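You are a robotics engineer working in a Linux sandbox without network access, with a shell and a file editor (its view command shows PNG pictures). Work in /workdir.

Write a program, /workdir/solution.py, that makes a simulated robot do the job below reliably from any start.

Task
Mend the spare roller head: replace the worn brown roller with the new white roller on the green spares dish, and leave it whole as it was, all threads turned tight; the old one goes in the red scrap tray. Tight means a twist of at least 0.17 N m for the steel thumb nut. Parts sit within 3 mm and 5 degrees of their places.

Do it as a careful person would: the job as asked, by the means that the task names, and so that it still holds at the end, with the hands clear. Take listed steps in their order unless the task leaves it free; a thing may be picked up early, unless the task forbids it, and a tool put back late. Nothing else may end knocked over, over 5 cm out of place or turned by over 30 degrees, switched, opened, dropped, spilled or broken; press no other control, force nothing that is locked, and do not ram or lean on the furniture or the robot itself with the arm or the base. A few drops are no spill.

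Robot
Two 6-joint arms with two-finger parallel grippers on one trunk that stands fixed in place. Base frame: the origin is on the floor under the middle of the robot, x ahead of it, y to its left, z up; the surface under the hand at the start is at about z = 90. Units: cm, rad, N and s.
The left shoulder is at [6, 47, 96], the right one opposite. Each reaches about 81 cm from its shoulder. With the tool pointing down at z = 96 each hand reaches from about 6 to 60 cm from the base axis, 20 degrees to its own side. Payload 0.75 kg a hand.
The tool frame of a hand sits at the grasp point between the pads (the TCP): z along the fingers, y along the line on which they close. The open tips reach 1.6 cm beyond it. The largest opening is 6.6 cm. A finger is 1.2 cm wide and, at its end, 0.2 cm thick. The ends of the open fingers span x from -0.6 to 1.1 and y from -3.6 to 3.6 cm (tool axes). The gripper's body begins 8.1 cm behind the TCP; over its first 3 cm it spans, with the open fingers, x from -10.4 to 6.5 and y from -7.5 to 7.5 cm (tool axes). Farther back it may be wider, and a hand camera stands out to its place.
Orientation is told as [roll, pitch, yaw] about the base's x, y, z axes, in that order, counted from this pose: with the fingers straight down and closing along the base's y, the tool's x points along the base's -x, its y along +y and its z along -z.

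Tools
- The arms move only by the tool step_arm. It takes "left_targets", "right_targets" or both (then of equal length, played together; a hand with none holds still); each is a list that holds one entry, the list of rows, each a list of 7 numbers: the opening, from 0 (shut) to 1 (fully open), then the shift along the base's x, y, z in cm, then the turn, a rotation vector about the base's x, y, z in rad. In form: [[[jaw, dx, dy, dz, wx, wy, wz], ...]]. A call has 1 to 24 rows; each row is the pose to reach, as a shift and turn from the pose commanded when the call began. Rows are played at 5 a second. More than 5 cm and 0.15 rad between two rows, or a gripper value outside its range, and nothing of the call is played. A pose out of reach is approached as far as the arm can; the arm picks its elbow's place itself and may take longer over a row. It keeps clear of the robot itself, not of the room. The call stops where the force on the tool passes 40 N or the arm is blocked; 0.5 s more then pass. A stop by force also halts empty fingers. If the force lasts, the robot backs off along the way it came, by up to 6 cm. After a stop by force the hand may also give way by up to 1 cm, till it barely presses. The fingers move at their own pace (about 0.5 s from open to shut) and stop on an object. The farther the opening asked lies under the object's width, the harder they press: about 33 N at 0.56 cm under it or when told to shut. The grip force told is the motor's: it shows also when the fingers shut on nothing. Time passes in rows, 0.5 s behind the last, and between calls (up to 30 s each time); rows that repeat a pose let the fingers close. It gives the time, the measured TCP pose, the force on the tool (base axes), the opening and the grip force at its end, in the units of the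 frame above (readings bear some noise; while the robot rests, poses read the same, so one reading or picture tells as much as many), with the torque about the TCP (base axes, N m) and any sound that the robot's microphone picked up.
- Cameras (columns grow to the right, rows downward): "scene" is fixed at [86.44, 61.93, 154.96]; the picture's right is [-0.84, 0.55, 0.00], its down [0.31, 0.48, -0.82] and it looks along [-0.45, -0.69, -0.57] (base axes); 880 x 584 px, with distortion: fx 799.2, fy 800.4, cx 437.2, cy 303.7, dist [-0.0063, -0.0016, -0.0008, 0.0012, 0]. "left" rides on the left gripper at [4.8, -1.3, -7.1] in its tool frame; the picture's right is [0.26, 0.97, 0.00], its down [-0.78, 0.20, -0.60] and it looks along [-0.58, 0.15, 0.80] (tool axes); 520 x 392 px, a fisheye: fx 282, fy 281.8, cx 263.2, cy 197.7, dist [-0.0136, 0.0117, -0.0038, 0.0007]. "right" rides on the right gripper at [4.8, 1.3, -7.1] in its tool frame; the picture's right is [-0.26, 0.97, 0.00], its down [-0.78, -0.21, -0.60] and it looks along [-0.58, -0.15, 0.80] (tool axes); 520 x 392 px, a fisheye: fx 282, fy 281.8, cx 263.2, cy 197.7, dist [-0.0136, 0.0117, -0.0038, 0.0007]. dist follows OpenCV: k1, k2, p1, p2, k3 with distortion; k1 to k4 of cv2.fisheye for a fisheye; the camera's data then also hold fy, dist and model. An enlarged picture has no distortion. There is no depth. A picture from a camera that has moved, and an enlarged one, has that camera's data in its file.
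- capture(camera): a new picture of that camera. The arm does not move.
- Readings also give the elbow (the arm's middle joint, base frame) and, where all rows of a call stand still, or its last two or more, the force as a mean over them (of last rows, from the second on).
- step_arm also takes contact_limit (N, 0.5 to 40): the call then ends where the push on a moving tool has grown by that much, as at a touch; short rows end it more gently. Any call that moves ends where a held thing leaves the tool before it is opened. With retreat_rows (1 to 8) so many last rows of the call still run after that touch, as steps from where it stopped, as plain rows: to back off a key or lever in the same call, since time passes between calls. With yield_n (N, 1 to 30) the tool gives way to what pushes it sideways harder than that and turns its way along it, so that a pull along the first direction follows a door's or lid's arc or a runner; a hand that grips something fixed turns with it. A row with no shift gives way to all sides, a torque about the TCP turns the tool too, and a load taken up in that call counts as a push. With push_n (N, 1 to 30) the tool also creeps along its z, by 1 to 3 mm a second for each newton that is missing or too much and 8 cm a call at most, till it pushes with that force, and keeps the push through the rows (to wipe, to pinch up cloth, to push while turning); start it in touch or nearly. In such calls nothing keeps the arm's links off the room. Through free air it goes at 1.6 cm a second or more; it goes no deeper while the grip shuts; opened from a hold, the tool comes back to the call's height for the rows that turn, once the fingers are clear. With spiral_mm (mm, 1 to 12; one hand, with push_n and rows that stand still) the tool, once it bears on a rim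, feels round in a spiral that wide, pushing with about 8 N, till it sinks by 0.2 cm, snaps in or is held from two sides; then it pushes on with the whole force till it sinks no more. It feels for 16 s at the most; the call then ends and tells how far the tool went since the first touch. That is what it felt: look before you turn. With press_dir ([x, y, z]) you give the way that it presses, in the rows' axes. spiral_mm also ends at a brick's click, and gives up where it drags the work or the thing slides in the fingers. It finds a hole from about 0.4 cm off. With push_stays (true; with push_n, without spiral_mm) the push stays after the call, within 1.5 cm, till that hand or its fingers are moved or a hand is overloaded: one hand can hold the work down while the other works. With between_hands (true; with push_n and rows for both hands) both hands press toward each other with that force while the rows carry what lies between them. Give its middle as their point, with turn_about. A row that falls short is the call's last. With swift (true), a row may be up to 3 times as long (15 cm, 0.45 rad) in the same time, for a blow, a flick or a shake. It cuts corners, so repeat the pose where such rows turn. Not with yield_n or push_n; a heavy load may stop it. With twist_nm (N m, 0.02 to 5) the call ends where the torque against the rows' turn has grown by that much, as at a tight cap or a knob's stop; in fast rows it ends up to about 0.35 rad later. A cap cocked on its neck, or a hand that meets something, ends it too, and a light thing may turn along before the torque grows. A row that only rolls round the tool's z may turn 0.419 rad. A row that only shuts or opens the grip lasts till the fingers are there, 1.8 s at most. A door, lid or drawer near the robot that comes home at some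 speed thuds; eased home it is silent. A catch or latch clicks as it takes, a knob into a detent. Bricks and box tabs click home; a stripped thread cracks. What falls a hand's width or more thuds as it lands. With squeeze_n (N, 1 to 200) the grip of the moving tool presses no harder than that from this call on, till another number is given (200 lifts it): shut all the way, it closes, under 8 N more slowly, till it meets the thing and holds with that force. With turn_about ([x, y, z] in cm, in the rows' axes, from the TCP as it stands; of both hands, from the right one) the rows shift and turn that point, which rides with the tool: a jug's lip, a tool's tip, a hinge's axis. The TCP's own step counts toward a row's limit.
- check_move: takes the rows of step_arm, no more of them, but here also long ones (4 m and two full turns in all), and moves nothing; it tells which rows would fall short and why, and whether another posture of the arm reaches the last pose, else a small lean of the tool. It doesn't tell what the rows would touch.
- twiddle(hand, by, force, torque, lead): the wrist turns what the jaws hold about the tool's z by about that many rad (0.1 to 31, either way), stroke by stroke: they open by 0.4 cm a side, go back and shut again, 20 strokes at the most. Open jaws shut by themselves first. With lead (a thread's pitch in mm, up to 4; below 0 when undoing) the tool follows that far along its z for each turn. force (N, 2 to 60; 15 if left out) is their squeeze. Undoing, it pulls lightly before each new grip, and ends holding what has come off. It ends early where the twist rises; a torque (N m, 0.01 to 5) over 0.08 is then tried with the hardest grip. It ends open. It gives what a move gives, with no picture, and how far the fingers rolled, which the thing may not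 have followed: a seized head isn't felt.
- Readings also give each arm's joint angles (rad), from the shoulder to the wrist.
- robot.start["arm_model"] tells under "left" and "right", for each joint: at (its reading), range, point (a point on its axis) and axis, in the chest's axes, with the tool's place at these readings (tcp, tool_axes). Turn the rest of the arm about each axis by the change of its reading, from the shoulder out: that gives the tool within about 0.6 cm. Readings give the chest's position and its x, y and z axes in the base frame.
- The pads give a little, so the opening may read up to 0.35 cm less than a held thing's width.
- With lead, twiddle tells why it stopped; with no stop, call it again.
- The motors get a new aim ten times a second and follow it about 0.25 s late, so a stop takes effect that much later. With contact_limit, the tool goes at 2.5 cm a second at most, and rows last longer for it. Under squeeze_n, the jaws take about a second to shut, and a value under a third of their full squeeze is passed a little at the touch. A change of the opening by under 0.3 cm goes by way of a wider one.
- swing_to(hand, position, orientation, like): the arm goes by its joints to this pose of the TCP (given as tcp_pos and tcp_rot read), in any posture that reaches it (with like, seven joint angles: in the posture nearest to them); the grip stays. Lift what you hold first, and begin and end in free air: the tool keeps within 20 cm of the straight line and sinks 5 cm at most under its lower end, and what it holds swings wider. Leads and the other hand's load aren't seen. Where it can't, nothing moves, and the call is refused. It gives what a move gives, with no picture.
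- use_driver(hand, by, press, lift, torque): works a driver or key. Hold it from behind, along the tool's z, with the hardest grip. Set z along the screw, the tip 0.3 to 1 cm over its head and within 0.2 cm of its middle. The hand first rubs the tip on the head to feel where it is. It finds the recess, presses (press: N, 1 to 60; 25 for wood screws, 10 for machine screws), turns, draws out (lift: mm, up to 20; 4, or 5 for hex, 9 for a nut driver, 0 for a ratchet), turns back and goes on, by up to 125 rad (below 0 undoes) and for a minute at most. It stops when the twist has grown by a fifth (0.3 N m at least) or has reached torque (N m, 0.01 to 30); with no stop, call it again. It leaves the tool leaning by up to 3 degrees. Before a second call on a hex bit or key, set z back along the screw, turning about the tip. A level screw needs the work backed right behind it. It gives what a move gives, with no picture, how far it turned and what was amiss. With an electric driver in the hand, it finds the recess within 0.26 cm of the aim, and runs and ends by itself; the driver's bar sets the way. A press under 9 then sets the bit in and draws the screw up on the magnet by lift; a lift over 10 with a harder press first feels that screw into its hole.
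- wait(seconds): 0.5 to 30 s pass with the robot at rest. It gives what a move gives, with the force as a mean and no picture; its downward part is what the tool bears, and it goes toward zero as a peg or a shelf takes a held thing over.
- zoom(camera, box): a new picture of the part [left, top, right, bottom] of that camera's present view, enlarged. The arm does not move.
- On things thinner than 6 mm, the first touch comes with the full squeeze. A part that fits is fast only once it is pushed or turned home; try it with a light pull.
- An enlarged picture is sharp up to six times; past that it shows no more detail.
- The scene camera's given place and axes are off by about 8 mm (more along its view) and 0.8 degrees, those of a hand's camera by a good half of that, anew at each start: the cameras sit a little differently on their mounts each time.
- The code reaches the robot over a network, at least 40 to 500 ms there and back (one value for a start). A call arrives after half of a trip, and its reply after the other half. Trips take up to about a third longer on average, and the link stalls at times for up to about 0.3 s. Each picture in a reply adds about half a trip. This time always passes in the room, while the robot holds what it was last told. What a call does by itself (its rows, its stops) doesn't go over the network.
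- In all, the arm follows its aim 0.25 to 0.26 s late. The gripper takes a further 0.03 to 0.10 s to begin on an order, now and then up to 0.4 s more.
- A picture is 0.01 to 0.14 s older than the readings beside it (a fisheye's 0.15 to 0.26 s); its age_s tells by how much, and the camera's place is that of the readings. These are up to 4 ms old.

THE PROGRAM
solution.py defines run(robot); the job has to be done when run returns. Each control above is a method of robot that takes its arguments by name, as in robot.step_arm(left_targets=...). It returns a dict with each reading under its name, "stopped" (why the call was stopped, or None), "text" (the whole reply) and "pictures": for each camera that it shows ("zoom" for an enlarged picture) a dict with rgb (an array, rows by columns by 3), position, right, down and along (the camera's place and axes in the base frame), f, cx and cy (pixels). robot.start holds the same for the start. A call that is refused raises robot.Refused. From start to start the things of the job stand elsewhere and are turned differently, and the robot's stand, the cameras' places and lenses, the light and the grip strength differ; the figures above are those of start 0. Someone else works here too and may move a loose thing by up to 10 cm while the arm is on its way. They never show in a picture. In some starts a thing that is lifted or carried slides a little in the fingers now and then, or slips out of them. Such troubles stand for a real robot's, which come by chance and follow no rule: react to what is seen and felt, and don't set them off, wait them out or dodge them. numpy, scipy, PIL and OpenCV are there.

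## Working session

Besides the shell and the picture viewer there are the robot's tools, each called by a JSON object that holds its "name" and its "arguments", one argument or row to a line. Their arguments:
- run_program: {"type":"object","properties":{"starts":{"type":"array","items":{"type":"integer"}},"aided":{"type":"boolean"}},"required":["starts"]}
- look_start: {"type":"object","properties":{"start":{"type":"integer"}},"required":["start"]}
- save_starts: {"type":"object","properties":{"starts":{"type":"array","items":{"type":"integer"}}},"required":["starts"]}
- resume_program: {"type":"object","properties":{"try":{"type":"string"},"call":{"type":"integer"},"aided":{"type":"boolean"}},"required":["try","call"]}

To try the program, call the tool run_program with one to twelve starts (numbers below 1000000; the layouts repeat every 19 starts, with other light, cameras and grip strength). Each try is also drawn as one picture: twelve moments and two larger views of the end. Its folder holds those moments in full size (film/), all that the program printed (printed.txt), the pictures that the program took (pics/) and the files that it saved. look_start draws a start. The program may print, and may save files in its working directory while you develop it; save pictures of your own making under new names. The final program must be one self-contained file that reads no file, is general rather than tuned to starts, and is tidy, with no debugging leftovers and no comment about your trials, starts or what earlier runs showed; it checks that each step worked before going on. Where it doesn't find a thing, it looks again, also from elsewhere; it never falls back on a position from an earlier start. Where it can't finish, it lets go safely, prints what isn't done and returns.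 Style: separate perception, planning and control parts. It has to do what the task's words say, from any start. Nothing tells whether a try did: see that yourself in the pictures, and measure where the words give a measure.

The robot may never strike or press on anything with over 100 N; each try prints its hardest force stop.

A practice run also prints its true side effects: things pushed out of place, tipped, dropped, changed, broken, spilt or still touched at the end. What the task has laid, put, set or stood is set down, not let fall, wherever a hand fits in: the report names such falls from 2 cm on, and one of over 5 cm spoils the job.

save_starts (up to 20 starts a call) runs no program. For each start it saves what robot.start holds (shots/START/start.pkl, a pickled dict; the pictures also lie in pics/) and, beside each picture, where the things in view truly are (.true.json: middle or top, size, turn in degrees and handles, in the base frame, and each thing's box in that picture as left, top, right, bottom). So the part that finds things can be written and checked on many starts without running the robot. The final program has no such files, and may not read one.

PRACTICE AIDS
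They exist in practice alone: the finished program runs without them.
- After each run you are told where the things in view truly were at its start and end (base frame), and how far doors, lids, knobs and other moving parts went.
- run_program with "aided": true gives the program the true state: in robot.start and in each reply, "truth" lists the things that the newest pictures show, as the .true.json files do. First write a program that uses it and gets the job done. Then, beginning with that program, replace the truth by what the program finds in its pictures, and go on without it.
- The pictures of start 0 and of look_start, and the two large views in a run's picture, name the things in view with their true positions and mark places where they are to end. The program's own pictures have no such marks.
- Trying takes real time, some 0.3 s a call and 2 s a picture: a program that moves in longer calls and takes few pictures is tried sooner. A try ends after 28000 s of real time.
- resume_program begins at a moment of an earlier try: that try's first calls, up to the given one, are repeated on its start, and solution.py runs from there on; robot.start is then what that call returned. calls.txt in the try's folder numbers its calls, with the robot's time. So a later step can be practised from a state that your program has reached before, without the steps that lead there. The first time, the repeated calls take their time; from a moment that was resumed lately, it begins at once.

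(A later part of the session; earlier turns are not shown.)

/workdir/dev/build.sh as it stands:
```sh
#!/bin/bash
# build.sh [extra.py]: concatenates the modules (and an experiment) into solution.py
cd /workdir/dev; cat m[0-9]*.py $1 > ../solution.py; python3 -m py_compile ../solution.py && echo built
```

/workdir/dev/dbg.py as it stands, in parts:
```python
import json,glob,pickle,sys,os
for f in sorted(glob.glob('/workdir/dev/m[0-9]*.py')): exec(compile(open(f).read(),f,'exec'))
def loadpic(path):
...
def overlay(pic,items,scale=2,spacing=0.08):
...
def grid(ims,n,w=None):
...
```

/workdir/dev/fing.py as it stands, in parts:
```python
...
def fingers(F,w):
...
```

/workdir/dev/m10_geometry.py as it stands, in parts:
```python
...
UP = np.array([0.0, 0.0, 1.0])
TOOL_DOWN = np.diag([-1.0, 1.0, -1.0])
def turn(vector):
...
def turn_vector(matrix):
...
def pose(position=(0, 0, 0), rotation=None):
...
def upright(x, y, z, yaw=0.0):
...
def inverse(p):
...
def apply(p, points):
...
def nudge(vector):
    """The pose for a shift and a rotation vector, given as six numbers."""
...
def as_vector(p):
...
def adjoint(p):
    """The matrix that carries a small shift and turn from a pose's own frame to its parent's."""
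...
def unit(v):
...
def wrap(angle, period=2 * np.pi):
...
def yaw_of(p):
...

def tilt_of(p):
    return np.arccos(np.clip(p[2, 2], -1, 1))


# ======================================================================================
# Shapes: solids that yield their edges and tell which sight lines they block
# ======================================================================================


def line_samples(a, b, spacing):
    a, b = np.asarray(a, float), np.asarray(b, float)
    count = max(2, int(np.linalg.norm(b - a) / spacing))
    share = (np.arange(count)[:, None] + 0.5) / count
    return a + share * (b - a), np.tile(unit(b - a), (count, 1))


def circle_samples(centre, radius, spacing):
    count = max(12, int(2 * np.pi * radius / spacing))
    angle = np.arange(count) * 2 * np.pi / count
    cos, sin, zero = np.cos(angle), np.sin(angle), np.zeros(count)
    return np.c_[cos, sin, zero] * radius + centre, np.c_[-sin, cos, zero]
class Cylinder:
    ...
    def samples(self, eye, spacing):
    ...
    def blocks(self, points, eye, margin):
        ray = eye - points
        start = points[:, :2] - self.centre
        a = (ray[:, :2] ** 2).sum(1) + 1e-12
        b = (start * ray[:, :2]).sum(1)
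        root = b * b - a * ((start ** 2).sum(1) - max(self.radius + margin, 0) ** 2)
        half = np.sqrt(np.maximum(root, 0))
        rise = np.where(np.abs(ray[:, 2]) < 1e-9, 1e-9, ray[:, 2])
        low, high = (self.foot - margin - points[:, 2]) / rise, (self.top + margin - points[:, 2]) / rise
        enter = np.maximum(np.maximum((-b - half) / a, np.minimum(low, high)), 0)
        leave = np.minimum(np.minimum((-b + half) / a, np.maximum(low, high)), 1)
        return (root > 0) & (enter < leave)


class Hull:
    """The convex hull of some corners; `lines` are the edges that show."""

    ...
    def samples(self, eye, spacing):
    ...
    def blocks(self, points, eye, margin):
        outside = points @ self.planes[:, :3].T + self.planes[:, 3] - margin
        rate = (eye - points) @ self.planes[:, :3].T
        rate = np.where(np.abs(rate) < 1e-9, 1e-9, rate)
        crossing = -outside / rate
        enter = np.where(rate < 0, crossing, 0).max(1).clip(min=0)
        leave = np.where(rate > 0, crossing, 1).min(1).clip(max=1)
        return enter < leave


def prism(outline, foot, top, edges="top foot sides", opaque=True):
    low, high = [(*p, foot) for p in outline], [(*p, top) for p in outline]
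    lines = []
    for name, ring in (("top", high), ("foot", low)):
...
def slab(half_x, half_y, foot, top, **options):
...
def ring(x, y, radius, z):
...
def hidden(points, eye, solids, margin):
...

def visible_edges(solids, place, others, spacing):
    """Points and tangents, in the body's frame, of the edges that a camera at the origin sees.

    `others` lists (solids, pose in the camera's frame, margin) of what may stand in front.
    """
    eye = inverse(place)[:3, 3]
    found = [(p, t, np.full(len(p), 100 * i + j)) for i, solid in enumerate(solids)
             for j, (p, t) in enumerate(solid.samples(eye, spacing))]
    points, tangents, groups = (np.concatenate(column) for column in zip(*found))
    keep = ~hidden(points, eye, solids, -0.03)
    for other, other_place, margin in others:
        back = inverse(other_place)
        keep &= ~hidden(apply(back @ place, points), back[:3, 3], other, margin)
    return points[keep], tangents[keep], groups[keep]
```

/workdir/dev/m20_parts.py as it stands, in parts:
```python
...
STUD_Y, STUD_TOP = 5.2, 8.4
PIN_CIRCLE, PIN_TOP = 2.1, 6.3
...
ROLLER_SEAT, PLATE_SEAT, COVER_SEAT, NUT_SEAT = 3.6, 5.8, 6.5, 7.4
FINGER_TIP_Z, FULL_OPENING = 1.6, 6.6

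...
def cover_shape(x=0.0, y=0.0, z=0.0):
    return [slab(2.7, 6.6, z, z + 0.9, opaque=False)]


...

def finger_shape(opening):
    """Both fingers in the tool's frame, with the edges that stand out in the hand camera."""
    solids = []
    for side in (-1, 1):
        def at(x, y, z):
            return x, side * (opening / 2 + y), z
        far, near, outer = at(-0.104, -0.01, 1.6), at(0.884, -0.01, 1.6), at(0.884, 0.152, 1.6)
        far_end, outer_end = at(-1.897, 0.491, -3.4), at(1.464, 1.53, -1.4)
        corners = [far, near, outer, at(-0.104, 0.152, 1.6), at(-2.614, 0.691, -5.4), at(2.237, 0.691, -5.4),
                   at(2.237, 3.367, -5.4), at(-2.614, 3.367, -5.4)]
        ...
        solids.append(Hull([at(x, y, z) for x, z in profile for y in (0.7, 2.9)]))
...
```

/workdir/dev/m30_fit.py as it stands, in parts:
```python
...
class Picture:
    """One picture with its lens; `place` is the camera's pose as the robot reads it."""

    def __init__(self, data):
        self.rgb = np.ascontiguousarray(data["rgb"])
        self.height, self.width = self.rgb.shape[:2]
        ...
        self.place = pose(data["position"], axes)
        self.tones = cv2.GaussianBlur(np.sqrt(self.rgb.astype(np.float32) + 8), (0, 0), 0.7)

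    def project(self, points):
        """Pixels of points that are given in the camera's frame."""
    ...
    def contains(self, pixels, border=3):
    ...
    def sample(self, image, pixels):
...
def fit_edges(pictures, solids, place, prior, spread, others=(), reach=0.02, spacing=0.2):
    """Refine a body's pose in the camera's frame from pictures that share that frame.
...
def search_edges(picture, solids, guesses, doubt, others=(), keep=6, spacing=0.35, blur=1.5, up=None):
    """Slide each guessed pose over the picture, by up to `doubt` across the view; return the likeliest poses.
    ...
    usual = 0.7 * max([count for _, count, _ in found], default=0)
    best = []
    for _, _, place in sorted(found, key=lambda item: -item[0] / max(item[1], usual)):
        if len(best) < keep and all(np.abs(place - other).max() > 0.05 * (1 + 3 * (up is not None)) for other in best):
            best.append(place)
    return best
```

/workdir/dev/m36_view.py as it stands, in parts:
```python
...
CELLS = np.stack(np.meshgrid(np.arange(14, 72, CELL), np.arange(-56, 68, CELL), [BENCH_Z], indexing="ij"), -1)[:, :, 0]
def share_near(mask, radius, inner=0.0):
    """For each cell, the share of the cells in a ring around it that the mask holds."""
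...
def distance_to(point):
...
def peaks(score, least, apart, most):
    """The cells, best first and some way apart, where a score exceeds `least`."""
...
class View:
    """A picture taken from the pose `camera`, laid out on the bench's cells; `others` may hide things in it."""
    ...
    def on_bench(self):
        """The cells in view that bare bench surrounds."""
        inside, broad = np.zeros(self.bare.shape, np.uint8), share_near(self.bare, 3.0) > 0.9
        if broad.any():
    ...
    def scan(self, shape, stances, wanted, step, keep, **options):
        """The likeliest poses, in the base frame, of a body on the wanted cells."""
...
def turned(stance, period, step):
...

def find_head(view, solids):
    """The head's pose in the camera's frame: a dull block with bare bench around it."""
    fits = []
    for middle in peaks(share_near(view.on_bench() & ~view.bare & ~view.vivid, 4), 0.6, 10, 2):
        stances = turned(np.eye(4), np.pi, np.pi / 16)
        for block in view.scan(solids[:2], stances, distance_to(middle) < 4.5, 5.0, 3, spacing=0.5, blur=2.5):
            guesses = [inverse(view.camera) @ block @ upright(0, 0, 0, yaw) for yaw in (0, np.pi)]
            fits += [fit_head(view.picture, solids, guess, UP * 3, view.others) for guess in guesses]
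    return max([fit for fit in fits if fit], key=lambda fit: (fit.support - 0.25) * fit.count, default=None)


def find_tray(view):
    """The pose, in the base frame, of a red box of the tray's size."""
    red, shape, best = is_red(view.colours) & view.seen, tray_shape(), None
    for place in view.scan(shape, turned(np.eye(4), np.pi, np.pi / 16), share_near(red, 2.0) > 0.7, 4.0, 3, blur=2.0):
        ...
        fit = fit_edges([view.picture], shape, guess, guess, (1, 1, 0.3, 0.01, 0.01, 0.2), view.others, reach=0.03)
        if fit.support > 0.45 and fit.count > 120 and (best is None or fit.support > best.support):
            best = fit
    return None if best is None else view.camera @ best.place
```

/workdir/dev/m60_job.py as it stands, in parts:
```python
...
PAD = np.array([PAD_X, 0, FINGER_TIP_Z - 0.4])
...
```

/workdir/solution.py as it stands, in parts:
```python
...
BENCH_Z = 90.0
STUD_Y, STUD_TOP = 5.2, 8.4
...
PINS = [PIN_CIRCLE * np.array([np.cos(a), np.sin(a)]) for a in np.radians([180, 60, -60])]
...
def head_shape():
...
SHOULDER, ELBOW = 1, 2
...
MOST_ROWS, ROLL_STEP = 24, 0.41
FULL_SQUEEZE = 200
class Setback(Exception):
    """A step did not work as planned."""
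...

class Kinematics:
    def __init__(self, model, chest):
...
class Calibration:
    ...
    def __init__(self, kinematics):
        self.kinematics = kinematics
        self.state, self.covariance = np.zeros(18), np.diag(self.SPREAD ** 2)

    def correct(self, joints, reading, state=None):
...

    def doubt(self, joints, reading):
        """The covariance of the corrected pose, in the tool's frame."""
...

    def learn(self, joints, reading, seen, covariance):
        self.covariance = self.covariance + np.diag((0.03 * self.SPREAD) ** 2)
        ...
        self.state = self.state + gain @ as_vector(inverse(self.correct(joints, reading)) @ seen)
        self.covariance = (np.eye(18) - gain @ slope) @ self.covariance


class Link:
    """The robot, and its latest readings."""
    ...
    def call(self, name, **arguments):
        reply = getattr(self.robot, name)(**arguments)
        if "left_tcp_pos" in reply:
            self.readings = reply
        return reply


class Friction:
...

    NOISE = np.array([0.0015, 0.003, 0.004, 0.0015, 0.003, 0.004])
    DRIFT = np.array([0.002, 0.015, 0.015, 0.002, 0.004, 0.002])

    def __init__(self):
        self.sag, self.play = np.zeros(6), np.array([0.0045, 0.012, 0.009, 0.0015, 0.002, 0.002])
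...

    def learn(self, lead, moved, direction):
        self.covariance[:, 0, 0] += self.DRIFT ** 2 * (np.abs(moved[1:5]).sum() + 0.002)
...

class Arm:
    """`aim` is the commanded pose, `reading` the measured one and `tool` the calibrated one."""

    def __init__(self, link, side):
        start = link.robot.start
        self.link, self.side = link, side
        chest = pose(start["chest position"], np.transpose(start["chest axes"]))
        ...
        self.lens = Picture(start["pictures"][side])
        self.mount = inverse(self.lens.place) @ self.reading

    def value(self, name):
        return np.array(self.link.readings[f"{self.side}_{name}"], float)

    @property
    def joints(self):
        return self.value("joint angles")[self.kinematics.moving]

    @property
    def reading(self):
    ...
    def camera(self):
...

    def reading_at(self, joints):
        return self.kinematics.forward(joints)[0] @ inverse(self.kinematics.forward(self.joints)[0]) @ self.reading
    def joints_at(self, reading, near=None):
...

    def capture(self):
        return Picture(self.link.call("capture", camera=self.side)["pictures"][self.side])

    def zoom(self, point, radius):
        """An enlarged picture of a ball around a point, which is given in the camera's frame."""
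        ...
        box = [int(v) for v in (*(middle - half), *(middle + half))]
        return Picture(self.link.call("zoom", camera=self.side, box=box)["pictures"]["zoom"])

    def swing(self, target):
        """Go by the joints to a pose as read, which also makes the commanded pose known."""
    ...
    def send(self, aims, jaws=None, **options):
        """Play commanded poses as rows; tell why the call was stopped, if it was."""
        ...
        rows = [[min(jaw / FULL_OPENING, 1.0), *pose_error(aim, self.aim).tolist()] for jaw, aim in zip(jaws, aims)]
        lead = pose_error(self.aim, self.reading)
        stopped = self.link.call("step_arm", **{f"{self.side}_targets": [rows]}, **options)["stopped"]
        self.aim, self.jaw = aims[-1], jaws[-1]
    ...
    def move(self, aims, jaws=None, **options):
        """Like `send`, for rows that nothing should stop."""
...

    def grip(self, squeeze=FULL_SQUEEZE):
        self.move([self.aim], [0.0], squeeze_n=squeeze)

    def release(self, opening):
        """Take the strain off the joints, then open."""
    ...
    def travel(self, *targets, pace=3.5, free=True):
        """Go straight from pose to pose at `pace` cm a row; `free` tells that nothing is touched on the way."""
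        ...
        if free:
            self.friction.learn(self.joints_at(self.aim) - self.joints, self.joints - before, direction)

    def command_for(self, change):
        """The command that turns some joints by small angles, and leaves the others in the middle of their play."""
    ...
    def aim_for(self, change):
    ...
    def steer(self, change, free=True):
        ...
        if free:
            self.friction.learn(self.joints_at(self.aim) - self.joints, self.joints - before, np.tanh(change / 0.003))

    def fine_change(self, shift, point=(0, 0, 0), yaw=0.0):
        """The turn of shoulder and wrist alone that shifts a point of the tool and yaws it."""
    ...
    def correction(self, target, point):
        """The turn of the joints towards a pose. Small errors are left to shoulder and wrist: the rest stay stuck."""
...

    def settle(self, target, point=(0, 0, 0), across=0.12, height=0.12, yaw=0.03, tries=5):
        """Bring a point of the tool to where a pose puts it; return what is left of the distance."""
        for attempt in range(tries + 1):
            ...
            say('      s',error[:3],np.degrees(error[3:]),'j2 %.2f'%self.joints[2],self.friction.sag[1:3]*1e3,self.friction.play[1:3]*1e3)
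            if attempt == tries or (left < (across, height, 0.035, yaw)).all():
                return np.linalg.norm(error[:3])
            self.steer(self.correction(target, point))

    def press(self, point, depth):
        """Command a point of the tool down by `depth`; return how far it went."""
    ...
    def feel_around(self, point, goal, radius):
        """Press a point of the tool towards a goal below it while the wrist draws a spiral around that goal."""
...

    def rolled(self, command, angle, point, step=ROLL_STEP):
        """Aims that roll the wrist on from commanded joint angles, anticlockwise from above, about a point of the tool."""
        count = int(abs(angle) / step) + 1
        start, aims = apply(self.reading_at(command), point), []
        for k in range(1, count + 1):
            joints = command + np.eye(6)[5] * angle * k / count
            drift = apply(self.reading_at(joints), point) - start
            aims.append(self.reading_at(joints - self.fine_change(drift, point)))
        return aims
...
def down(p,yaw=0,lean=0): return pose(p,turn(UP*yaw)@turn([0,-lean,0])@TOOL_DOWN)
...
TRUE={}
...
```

View /workdir/v/a.png

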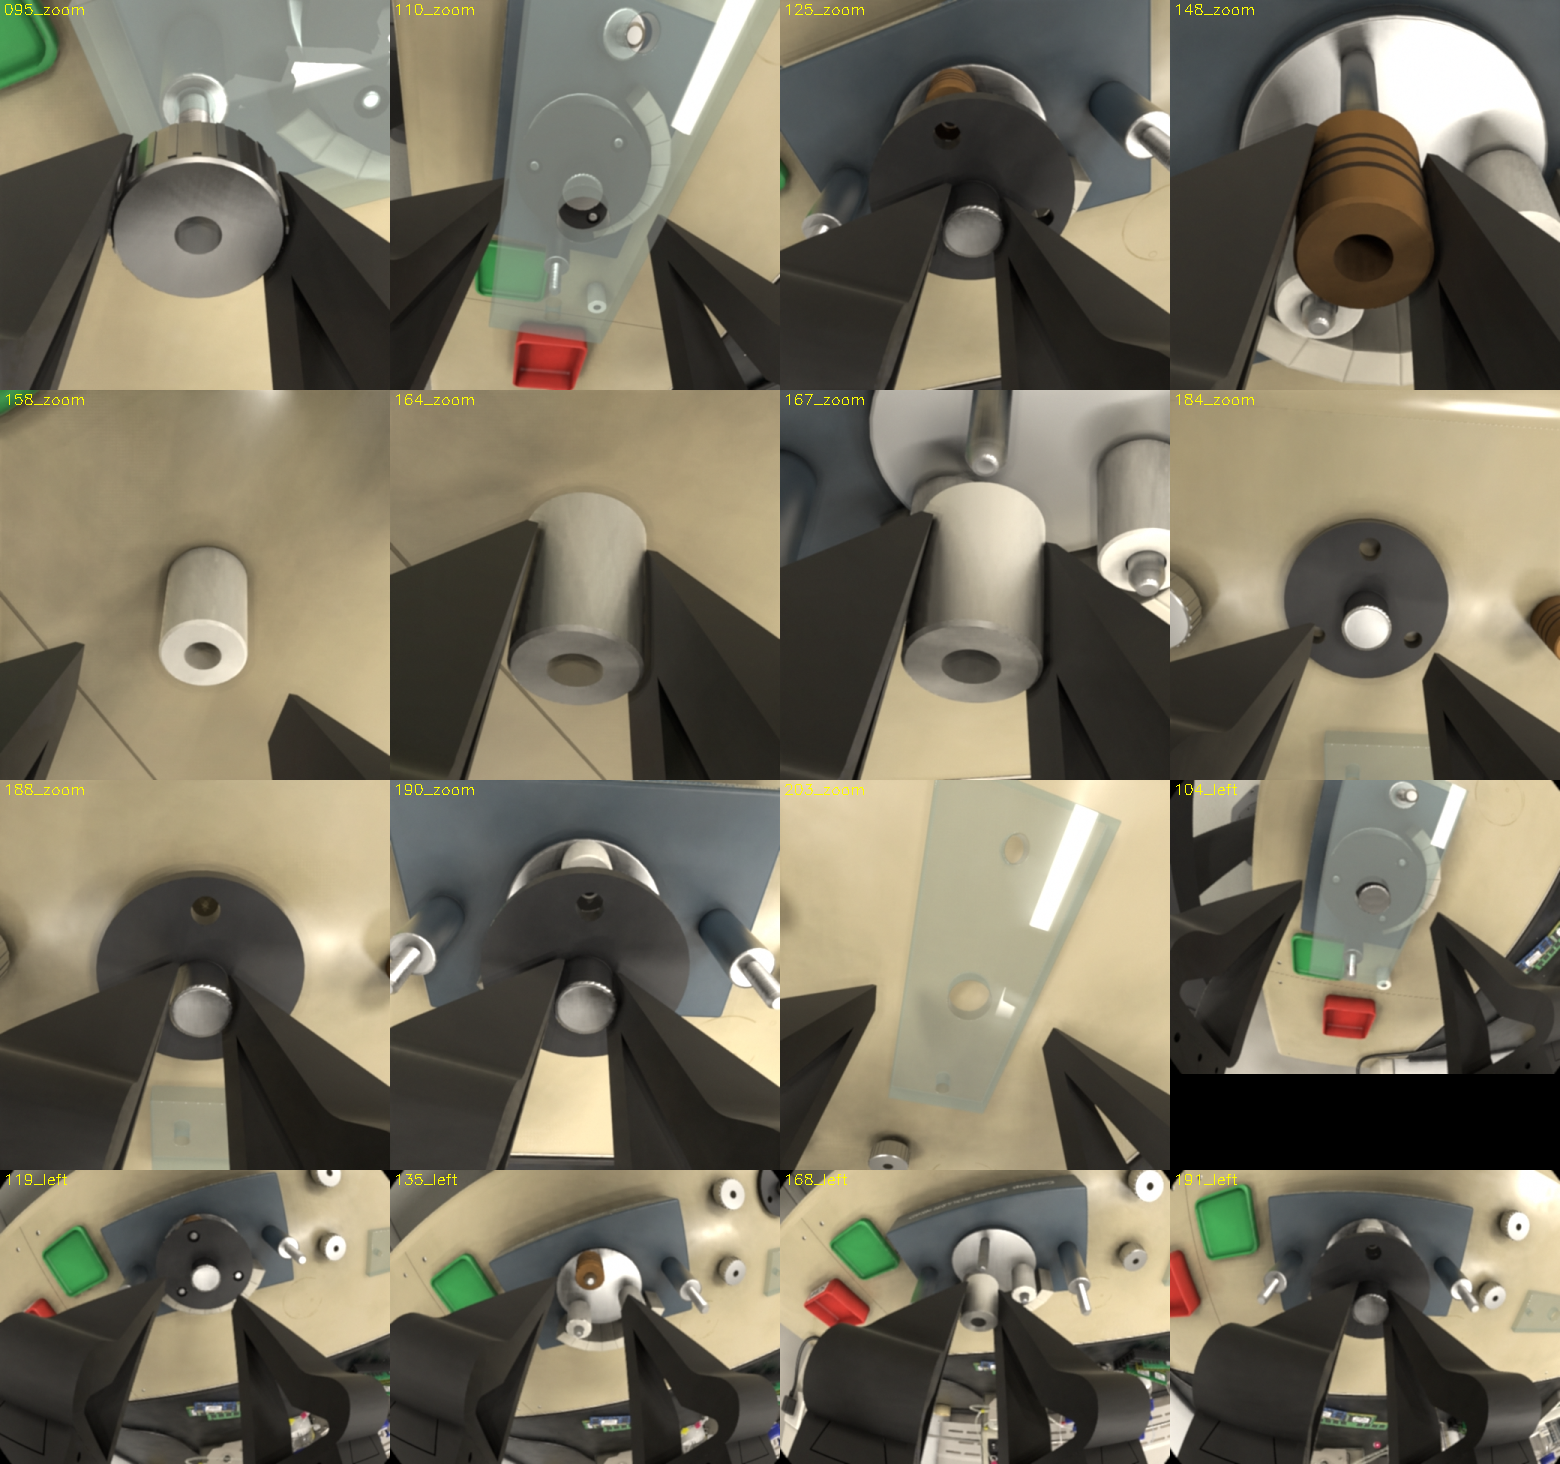

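```bash
cd /workdir/dev; python3 - <<'E'
import re
def sub(f,a,b,n=1):
    s=open(f).read(); assert s.count(a)>=1,(f,a); open(f,'w').write(s.replace(a,b) if n==0 else s.replace(a,b,n))
g='m10_geometry.py'
sub(g,'''def tilt_of(p):
    return np.arccos(np.clip(p[2, 2], -1, 1))
''','''def tilt_of(p):
    return np.arccos(np.clip(p[2, 2], -1, 1))


def pose_error(target, actual):
    """Shift and turn, in the base's axes, that lead from one pose to another."""
    return np.r_[target[:3, 3] - actual[:3, 3], turn_vector(target[:3, :3] @ actual[:3, :3].T)]


def shifted(p, error):
    return pose(p[:3, 3] + error[:3], turn(error[3:]) @ p[:3, :3])


def raised(p, height):
    return pose(UP * height) @ p


def levelled(p):
    return upright(*p[:3, 3], yaw_of(p))
''')
sub(g,"# Shapes: solids that yield their edges and tell which sight lines they block","# Shapes: solids that yield their edges, block sight lines and tell how far off they are")
sub(g,'''        return (root > 0) & (enter < leave)
''','''        return (root > 0) & (enter < leave)

    def distance(self, points):
        return np.maximum(np.linalg.norm(points[..., :2] - self.centre, axis=-1) - self.radius, points[..., 2] - self.top)
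''')
sub(g,'''        return enter < leave

''','''        return enter < leave

    def distance(self, points):
        return (points @ self.planes[:, :3].T + self.planes[:, 3]).max(-1)

''')
sub(g,'''def visible_edges(''','''def room(points, bodies):
    """How far each point is from the nearest of some bodies, given as (solids, pose)."""
    distances = []
    for solids, place in bodies:
        local = apply(inverse(place), points)
        distances += [solid.distance(local) for solid in solids]
    return np.min(distances, axis=0)


def visible_edges(''')
p='m20_parts.py'
sub(p,'''    return [slab(2.7, 6.6, z, z + 0.9, opaque=False)]''','''    return [slab(2.7, 6.6, z, z + 0.9, opaque=False), ring(x, y, 0.92, z + 0.9)]''')
sub(p,'''def finger_shape(''','''def tray_walls():
    corners = np.array([(3.5, 4.5), (-3.5, 4.5), (-3.5, -4.5), (3.5, -4.5), (3.5, 4.5)])
    return [prism([a, b, 0.9 * b, 0.9 * a], 0, 2.5) for a, b in zip(corners, corners[1:])]


def finger_shape(''')
open(p,'a').write('''

def hand_outline(opening):
    """Points on the outside of a hand, in the tool's frame: fingers, rail and the two cameras."""
    tips, knuckles = np.array([(-0.1, 0.15, 1.6), (0.88, 0.15, 1.6)]), np.array([(-2.6, 3.4, -5.4), (3.4, 3.4, -5.0)])
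    finger = np.concatenate([tips + share * (knuckles - tips) for share in (0, 0.1, 0.2, 0.35, 0.5, 0.75, 1)])
    finger[:, 1] += opening / 2
    rail = [(x, y, -8.1) for x in (-3.4, -1.1, 1.1, 3.4) for y in np.linspace(-7.5, 7.5, 7)]
    cameras = [(x, y, z) for x, z in ((6.5, -7.6), (4.8, -6.6), (-7.5, -9.8), (-10.4, -10.8)) for y in (-2.4, 0, 2.4)]
    return np.concatenate([finger, finger * (1, -1, 1), rail, cameras])


class Part:
    """A loose part: where it belongs on the head, and where it is.

    It is either `seated`, `rise` above its seat, or at `place`; `lost` tells that it has to be sought near there.
    A grip is the height of the pads' middle over the part's underside, and the width between them.
    `tilts` are the angles from upright at which it can be laid down; `turn_period` is 0 if it is round.
    """

    turn_period, contrast = 0.0, 1.0

    def __init__(self, x, y, seated=True):
        self.seat = pose((x, y, self.seat_z))
        self.seated, self.rise, self.place, self.lost = seated, 0.0, None, False

    def stance(self, tilt):
        """The part's pose on a level surface, tipped about its y, with its middle over the origin."""
        rotation = turn((0, tilt, 0))
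        rims = np.concatenate([points for solid in self.shape() for points, _ in solid.samples(UP, 0.1)])
        return pose((-np.sin(tilt) * self.height / 2, 0, -(rims @ rotation[2]).min()), rotation)

    def middle(self, place):
        return apply(place, UP * self.height / 2)


class Nut(Part):
    name, shape = "thumb nut", staticmethod(nut_shape)
    radius, height, seat_z, entry_z = 1.25, 1.6, NUT_SEAT, STUD_TOP
    top_grip, side_grip, tilts = (0.9, 2.45), (1.06, 2.45), (0, np.pi / 2, np.pi)


class Cover(Part):
    name, shape = "cover", staticmethod(cover_shape)
    radius, height, seat_z, entry_z = 7.1, 0.9, COVER_SEAT, STUD_TOP
    top_grip, side_grip, tilts = (0.55, 5.4), (0.45, 5.4), (0,)
    turn_period, contrast = np.pi, 2.5


class Plate(Part):
    name, shape = "rotor plate", staticmethod(plate_shape)
    radius, height, seat_z, entry_z = 2.9, 1.9, PLATE_SEAT, PIN_TOP
    top_grip, side_grip, tilts = (1.2, 1.6), (0.3, 5.8), (0, 1.0, 2.57, np.pi)
    turn_period = 2 * np.pi / 3


class Roller(Part):
    name, shape = "roller", staticmethod(roller_shape)
    radius, height, seat_z, entry_z = 0.8, 2.2, ROLLER_SEAT, PIN_TOP
    top_grip, side_grip, tilts = (1.2, 1.6), (1.1, 1.6), (0, np.pi / 2)
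''')
sub(p,"FINGER_TIP_Z, FULL_OPENING = 1.6, 6.6","TRAY_FLOOR, BLOCK_TOP = 0.4, 3.0\nFULL_OPENING = 6.6\nPAD = np.array([0.35, 0, 1.2])  # the middle of the finger pads, in the tool's frame")
f='m30_fit.py'
sub(f,'''    def __init__(self, data):
        self.rgb''','''    def __init__(self, data, contrast=1.0):
        self.rgb''')
sub(f,"self.tones = cv2.GaussianBlur(np.sqrt(self.rgb.astype(np.float32) + 8), (0, 0), 0.7)","self.tones = contrast * cv2.GaussianBlur(np.sqrt(self.rgb.astype(np.float32) + 8), (0, 0), 0.7)")
sub(f,'''    best = []
    for _, _, place in sorted(found, key=lambda item: -item[0] / max(item[1], usual)):
        if len(best) < keep and all(np.abs(place - other).max() > 0.05 * (1 + 3 * (up is not None)) for other in best):
''','''    best, apart = [], 0.05 if up is None else 0.6
    for _, _, place in sorted(found, key=lambda item: -item[0] / max(item[1], usual)):
        if len(best) < keep and all(np.abs(place - other).max() > apart for other in best):
''')
E
cat > m35_find.py <<'E'


def best_fit(fits):
    return max(fits, key=lambda fit: fit.support)


def fit_fingers(picture, guess):
    """The tool's pose in its camera's frame, from the outline of the open fingers."""
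    shape = finger_shape(FULL_OPENING)
    guesses = [raised(guess, depth) for depth in np.arange(-2.4, 2.5, 0.4)]
    spread = (0.7, 0.7, 1.0, 0.007, 0.007, 0.007)
    return best_fit(fit_edges([picture], shape, place, guess, spread, reach=0.03, spacing=0.08)
                    for place in search_edges(picture, shape, guesses, 1.2, keep=5, spacing=0.15))


def fit_head(picture, solids, guess, pivot, others):
    """The head's pose near a guess; an error of the arm's reading turns the view about `pivot`."""
    spread = (2, 2, 2, 0.1, 0.1, 0.1)
    fit = fit_edges([picture], solids, guess, guess, spread, others)
    if fit.support < 0.45:
        turns = np.stack(np.meshgrid(*[(-0.06, 0, 0.06)] * 3), -1).reshape(-1, 3)
        guesses = [guess @ pose(pivot, turn(vector)) @ pose(-pivot) for vector in turns]
        fit = best_fit([fit] + [fit_edges([picture], solids, place, guess, spread, others, reach=0.04)
                                for place in search_edges(picture, solids, guesses, 1.8, others, keep=4)])
    return fit if fit.support > 0.35 and fit.count > 300 else None


def fit_part(picture, part, guess, up, doubt, others):
    """The pose of a part that rests within about `doubt` of a guess; `up` is the vertical in the camera's frame."""
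    shape, axis = part.shape(), guess[:3, :3].T @ up
    vertical, level = np.outer(axis, axis), np.eye(3) - np.outer(axis, axis)
    spread = np.zeros((6, 6))
    spread[:3, :3], spread[3:, 3:] = doubt ** 2 * level + 0.25 ** 2 * vertical, 0.01 ** 2 * level + 0.25 ** 2 * vertical
    middle = UP * part.height / 2
    guesses = [guess @ pose(middle, turn(axis * angle)) @ pose(-middle) for angle in (-0.24, -0.12, 0, 0.12, 0.24)]
    places = [guess] + search_edges(picture, shape, guesses, doubt, others, keep=3, spacing=0.1, up=up)
    return best_fit(fit_edges([picture], shape, place, guess, spread, others, spacing=0.08) for place in places)


def fit_on_seat(picture, part, seat, others):
    """The pose of a part somewhere on its pins or stud."""
    guesses = [seat @ pose(UP * rise) for rise in np.arange(0, part.entry_z - part.seat_z + 0.1, 0.25)]
    spread = (0.05, 0.05, 0.15, 0.004, 0.004, 0.004)
    return best_fit(fit_edges([picture], part.shape(), guess, guess, spread, others, reach=0.012, spacing=0.08)
                    for guess in guesses)


def fit_load(picture, part, hold, mount, others):
    """The pose of a part between the fingers, where it may have slid or swivelled from the pose `hold`."""
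    shape, guess = part.shape(), mount @ hold
    spread = (0.3, 0.3, 0.2, 0.03, 0.03, 0.05)
    fit = fit_edges([picture], shape, guess, guess, spread, others, reach=0.04, spacing=0.08)
    if fit.support < 0.55:
        guesses = [mount @ pose(PAD + UP * slide, turn((0, swivel, 0))) @ pose(-PAD) @ hold
                   for swivel in np.arange(-0.36, 0.4, 0.09) for slide in (-0.3, 0, 0.3, 0.6)]
        other = best_fit(fit_edges([picture], shape, place, place, spread, others, spacing=0.08)
                         for place in search_edges(picture, shape, guesses, 0.7, others, keep=5, spacing=0.1))
        fit = other if other.support > fit.support + 0.08 else fit
    return fit


def colour_of(picture, part, place, others):
    """The median colour of what shows of a part, or None if it is hidden."""
    points = visible_edges(part.shape(), place, others, 0.1)[0]
    pixels = picture.project(apply(place, 0.75 * points + 0.25 * UP * part.height / 2))
    pixels = pixels[picture.contains(pixels)]
    return np.median(picture.sample(picture.rgb, pixels[None])[0], axis=0) if len(pixels) > 20 else None


def is_brown(colour):
    return colour is not None and colour[2] < 0.5 * colour[0] and colour[1] > 0.45 * colour[0]


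def is_white(colour):
    return colour is not None and colour.min() > max(0.62 * colour.max(), 90)
E
cat > t3.py <<'E'
from dbg import *
d=json.load(open('../runs/021_start5/pics/203_zoom.json')); d['rgb']=cv2.imread('../runs/021_start5/pics/203_zoom.png')[:,:,::-1]
c=Cover(0,0); ims=[]
for gain in(1,2.5,4):
    pic=Picture(d,gain); B=inverse(pic.place)
    best=None
    G=[B@upright(53,44,90,y) for y in np.arange(0,3.14,.1)]
    P=search_edges(pic,c.shape(),G,3,keep=3,up=B[:3,2])
    f=best_fit(fit_edges([pic],c.shape(),p,p,(1,1,1,.1,.1,.1),reach=.04,spacing=.08) for p in P)
    print(gain,f.support,f.count,as_vector(pic.place@f.place))
    ims.append(overlay(pic,[(c.shape(),f.place,())],1))
cv2.imwrite('../v/a.png',grid(ims,3,520))
for part in(Nut(0,0),Plate(0,0),Roller(0,0)): print([part.stance(t)[:3,3].round(2).tolist() for t in part.tilts])
E
mv m40_arm.py m40_arm.txt; mv m50_plan.py m50_plan.txt;  mv m60_job.py m60_job.txt; python3 t3.py
```

```text
1 0.40095659841746567 968 [53.148 43.673 90.251  0.017  0.049  3.087]
2.5 0.6420121306788668 968 [53.15  43.671 90.247  0.014  0.051  3.087]
4 0.7179464213545802 968 [53.15  43.67  90.246 -0.033  0.008 -0.054]
[[-0.0, 0.0, -0.0], [-0.8, 0.0, 1.23], [-0.0, 0.0, 1.6]]
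[[-0.0, 0.0, -0.0], [-0.8, 0.0, 2.44], [-0.51, 0.0, 2.04], [-0.0, 0.0, 1.92]]
[[-0.0, 0.0, -0.0], [-1.1, 0.0, 0.8]]
```

View /workdir/v/a.png

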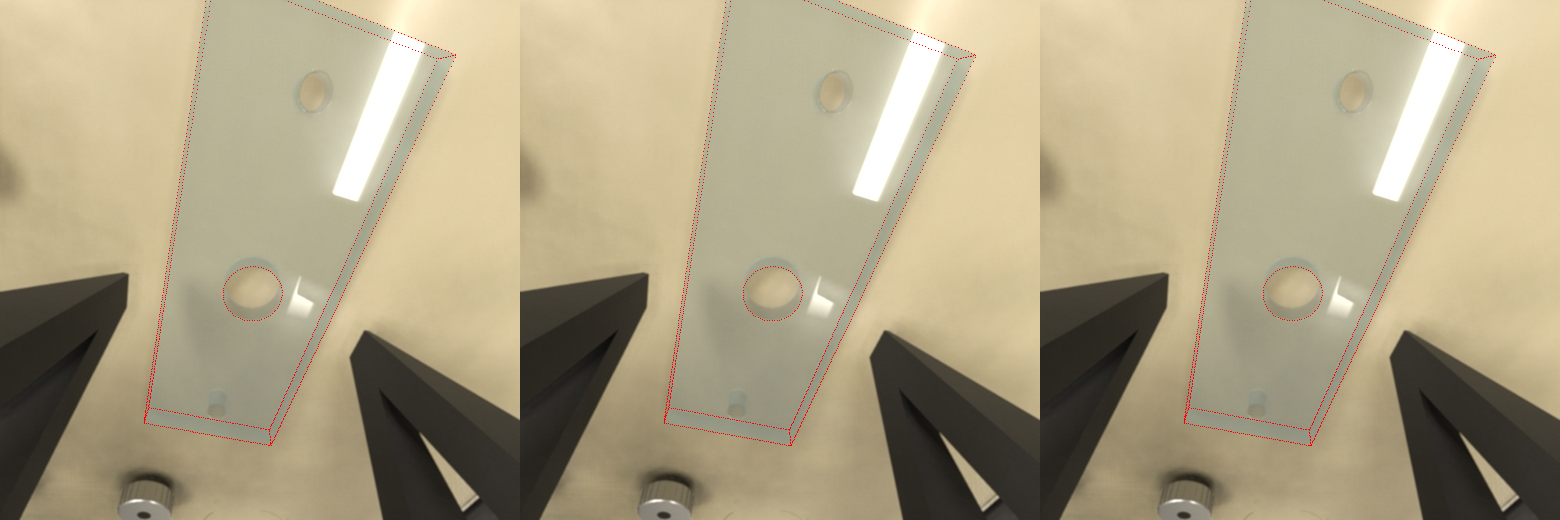

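```bash
cd /workdir/dev; mv m40_arm.txt m50_arm.py; rm m50_plan.txt m60_job.txt; python3 - <<'E'
def sub(f,a,b):
    s=open(f).read(); assert s.count(a)==1,(f,a,s.count(a)); open(f,'w').write(s.replace(a,b))
def cut(f,a,b,new=''):
    s=open(f).read(); i=s.index(a); j=s.index(b,i); open(f,'w').write(s[:i]+new+s[j:])
f='m50_arm.py'
cut(f,'def pose_error','class Kinematics')
cut(f,'    def doubt(self','    def learn(self, joints')
sub(f,'''        self.state, self.covariance = np.zeros(18), np.diag(self.SPREAD ** 2)
''','''        self.state, self.covariance, self.lessons = np.zeros(18), np.diag(self.SPREAD ** 2), 0
''')
sub(f,'''        self.covariance = (np.eye(18) - gain @ slope) @ self.covariance
''','''        self.covariance = (np.eye(18) - gain @ slope) @ self.covariance
        self.lessons += 1
''')
sub(f,'''        reply = getattr(self.robot, name)(**arguments)
''','''        try:
            reply = getattr(self.robot, name)(**arguments)
        except self.robot.Refused as refusal:
            raise Setback(f"{name} was refused: {refusal}") from refusal
''')
cut(f,'    NOISE = np.array([0.0015','    DRIFT','''    NOISE = np.array([0.0015, 0.002, 0.001, 0.0015, 0.002, 0.004])
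    STRETCH_NOISE = np.array([0, 0.0009, 0.0018, 0, 0.0009, 0])
''')
cut(f,'    def learn(self, lead','class Arm','''    def learn(self, lead, moved, direction, elbow):
        noise = self.NOISE + self.STRETCH_NOISE / np.sin(elbow / 2)
        self.covariance[:, 0, 0] += self.DRIFT ** 2 * (np.abs(moved[1:5]).sum() + 0.002)
        for joint in np.flatnonzero((moved * direction > 0.004) & (np.abs(direction) > 0.9)):
            slope, covariance = np.array([1, direction[joint]]), self.covariance[joint]
            gain = covariance @ slope / (slope @ covariance @ slope + noise[joint] ** 2)
            step = gain * np.clip((lead - self.lead(direction))[joint], -0.02, 0.02)
            self.sag[joint] += step[0]
            self.play[joint] = max(self.play[joint] + step[1], 0.0005)
            self.covariance[joint] = covariance - np.outer(gain, slope) @ covariance
        slack = self.play + 2 * noise
        self.sag = self.sag.clip(lead - slack, lead + slack).clip(-self.MOST_SAG, self.MOST_SAG)


''')
sub(f,'''    DRIFT = np.array([0.002, 0.015, 0.015, 0.002, 0.004, 0.002])
''','''    DRIFT = np.array([0.002, 0.015, 0.015, 0.002, 0.004, 0.002])
    MOST_SAG = np.array([0.01, 0.04, 0.03, 0.01, 0.02, 0.01])
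''')
sub(f,'''    """`aim` is the commanded pose, `reading` the measured one and `tool` the calibrated one."""
''','''    """`aim` is the commanded pose, `reading` the measured one and `tool` the calibrated one.

    `mount` is the tool's pose in its camera's frame; `hold` is the pose of the `load` in the tool's frame.
    """
''')
sub(f,'''        self.mount = inverse(self.lens.place) @ self.reading
''','''        self.mount = inverse(self.lens.place) @ self.reading
        self.load = self.hold = None
''')
sub(f,'''    def reading_at(self''','''    @property
    def shoulder(self):
        return apply(nudge(self.calibration.state[6:12]), self.kinematics.shoulder)

    def reading_at(self''')
sub(f,'''    def capture(self):
        return Picture(self.link.call("capture", camera=self.side)["pictures"][self.side])

    def zoom(self, point, radius):''','''    def capture(self, contrast=1.0):
        return Picture(self.link.call("capture", camera=self.side)["pictures"][self.side], contrast)

    def zoom(self, point, radius, contrast=1.0):''')
sub(f,'box=box)["pictures"]["zoom"])','box=box)["pictures"]["zoom"], contrast)')
sub(f,'''        lead = pose_error(self.aim, self.reading)
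''','''        for before, row in zip(rows, rows[1:]):
            if np.linalg.norm(np.subtract(row[4:], before[4:])) > np.pi:
                row[4:] = (row[4:] - 2 * np.pi * unit(np.array(row[4:]))).tolist()
        lead = pose_error(self.aim, self.reading)
''')
sub(f,'''    def grip(self, squeeze=FULL_SQUEEZE):
        self.move([self.aim], [0.0], squeeze_n=squeeze)
''','''    def shut(self):
        self.move([self.aim], [0.0], squeeze_n=FULL_SQUEEZE)
''')
sub(f,'''            self.friction.learn(self.joints_at(self.aim) - self.joints, self.joints - before, direction)
''','''            self.learn_friction(before, direction)

    def learn_friction(self, before, direction):
        self.friction.learn(self.joints_at(self.aim) - self.joints, self.joints - before, direction, self.joints[ELBOW])
''')
sub(f,'''            self.friction.learn(self.joints_at(self.aim) - self.joints, self.joints - before, np.tanh(change / 0.003))
''','''            self.learn_friction(before, np.tanh(change / 0.003))
''')
sub(f,'''Bring a point of the tool to where a pose puts it; return what is left of the distance."""''','''Bring a point of the tool to where a pose puts it."""''')
sub(f,'''            if attempt == tries or (left < (across, height, 0.035, yaw)).all():
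                return np.linalg.norm(error[:3])
''','''            if attempt and left[:2].max() > 1.5:
                raise Setback(f"the {self.side} arm does not get to its aim")
            if attempt == tries or (left < (across, height, 0.035, yaw)).all():
                return
''')
sub(f,'''    def fine_change(self, shift, point=(0, 0, 0), yaw=0.0):''','''    def fine_change(self, shift, point=PAD, yaw=0.0):''')
sub(f,'''    def settle(self, target, point=(0, 0, 0),''','''    def settle(self, target, point=PAD,''')
cut(f,'    def rolled(self','        count = int(abs(angle)','''    def rolled(self, command, angle, step=ROLL_STEP):
        """Aims that roll the wrist on from commanded joint angles, anticlockwise from above, about the pads."""
''')
sub(f,'start, aims = apply(self.reading_at(command), point), []','start, aims = apply(self.reading_at(command), PAD), []')
sub(f,'''            drift = apply(self.reading_at(joints), point) - start
            aims.append(self.reading_at(joints - self.fine_change(drift, point)))''','''            drift = apply(self.reading_at(joints), PAD) - start
            aims.append(self.reading_at(joints - self.fine_change(drift)))''')
f='m36_view.py'
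cut(f,'def find_head','def find_tray','''def find_head(view, solids):
    """The pose, in the base frame, of the head: a dull block with bare bench around it."""
    fits = []
    for middle in peaks(share_near(view.on_bench() & ~view.bare & ~view.vivid, 4), 0.5, 10, 2):
        stances = turned(np.eye(4), np.pi, np.pi / 16)
        for block in view.scan(solids[:2], stances, distance_to(middle) < 4.5, 5.0, 3, spacing=0.5, blur=2.5):
            guesses = [inverse(view.camera) @ block @ upright(0, 0, 0, yaw) for yaw in (0, np.pi)]
            fits += [fit_head(view.picture, solids, guess, UP * BLOCK_TOP, view.others) for guess in guesses]
    merits = {(fit.support - 0.25) * fit.count: fit for fit in fits if fit}
    say('   find_head', np.round(sorted(merits)))
    return view.camera @ merits[max(merits)].place if max(merits, default=0) > 130 else None


''')
sub(f,'share_near(self.bare, 3.0) > 0.9','share_near(self.bare, 2.0) > 0.9')
sub(f,'''        if fit.support > 0.45 and fit.count > 120 and''','''        say('   tray fit %.2f %d' % (fit.support, fit.count), (view.camera @ fit.place)[:3, 3])
        if fit.support > 0.45 and fit.count > 120 and''')
sub(f,'return None if best is None else view.camera @ best.place','return None if best is None else levelled(view.camera @ best.place)')
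open(f,'a').write('''

def likely_places(view, part):
    """Poses, in the base frame, at which a part may stand or lie on the bench."""
    places, wanted = [], share_near(view.bare | view.vivid, 4) > 0.15
    for tilt in part.tilts:
        period = 2 * np.pi if np.sin(tilt) > 0.1 else part.turn_period
        stances = turned(part.stance(tilt), period, min(np.pi / 8, 1.0 / part.radius))
        places += view.scan(part.shape(), stances, wanted, 5.0, 2 if tilt else 3, spacing=0.15, blur=0.9)
    return places
''')
E
cat > m38_eye.py <<'E'


# ======================================================================================
# Perception: what is known of the scene, and how a hand's camera keeps it up to date
# ======================================================================================


class Scene:
    """Poses are in the base frame, as the calibrated arms know it."""

    def __init__(self):
        self.head, self.head_lost, self.head_touched = None, True, False
        self.tray = None
        self.bare = np.zeros(CELLS.shape[:2], bool)
        self.nuts = [Nut(0, STUD_Y), Nut(0, -STUD_Y)]
        self.cover, self.plate = Cover(0, 0), Plate(0, 0)
        self.rollers = [Roller(*pin) for pin in PINS]
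        self.worn, self.new = None, Roller(0, 0, seated=False)
        self.new.name, self.new.lost = "new roller", True
        self.parts = [*self.nuts, self.cover, self.plate, *self.rollers, self.new]

    def place_of(self, part):
        return raised(self.head @ part.seat, part.rise) if part.seated else part.place

    def head_solids(self, without=None):
        return head_shape() + [solid for part in self.parts if part.seated and part is not without
                               for solid in part.shape(*(part.seat[:3, 3] + UP * part.rise))]

    def lying_about(self, without=None):
        return [part for part in self.parts
                if not part.seated and not part.lost and part.place is not None and part is not without]

    def bodies(self, without=None):
        """All that stands on the bench, as (solids, pose)."""
        bodies = [(part.shape(), part.place) for part in self.lying_about(without)]
        if self.tray is not None:
            bodies.append((tray_walls(), self.tray))
        return bodies + [(self.head_solids(without), self.head)]

    def in_tray(self, part):
        if part not in self.lying_about() or self.tray is None:
            return False
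        return (np.abs(apply(inverse(self.tray), part.middle(part.place))) < (3.2, 4.2, 2.5)).all()


class Eye:
    """A hand's camera. It takes pictures from where the arm is."""

    def __init__(self, arm, scene):
        self.arm, self.scene = arm, scene

    def hand_in_front(self, margin=0.1):
        arm = self.arm
        load = [(arm.load.shape(), arm.mount @ arm.hold, margin)] if arm.load else []
        return [(finger_shape(arm.opening), arm.mount, margin), *load]

    def all_in_front(self, without=None):
        """What may hide things, as (solids, pose in the camera's frame, margin)."""
        back = inverse(self.arm.camera)
        bodies = [] if self.scene.head_lost else self.scene.bodies(without)
        return self.hand_in_front(0.15) + [(solids, back @ place, 0.1) for solids, place in bodies]

    def view(self, contrast=1.0):
        """A view of the bench; with a calibrated arm it also goes into the map of bare places."""
        arm, scene = self.arm, self.scene
        view = View(arm.capture(contrast), arm.camera, self.hand_in_front(0.2))
        if arm.calibration.lessons:
            scene.bare = (scene.bare | view.bare) & ~(view.seen & view.vivid)
        return view

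    def sight_fingers(self):
        arm = self.arm
        picture = arm.zoom(np.array([0, 0, 10.0]), 6.0)
        return fit_fingers(picture, inverse(picture.place) @ arm.reading)

    def spot_head(self):
        scene = self.scene
        place = find_head(self.view(), scene.head_solids())
        if place is not None:
            scene.head, scene.head_touched = upright(*place[:2, 3], BENCH_Z, yaw_of(place)), True
        return place is not None

    def sight_head(self):
        """Correct the arm's calibration by the head, or the head's pose if that may have changed."""
        arm, scene = self.arm, self.scene
        fit = fit_head(arm.capture(), scene.head_solids(), inverse(arm.camera) @ scene.head,
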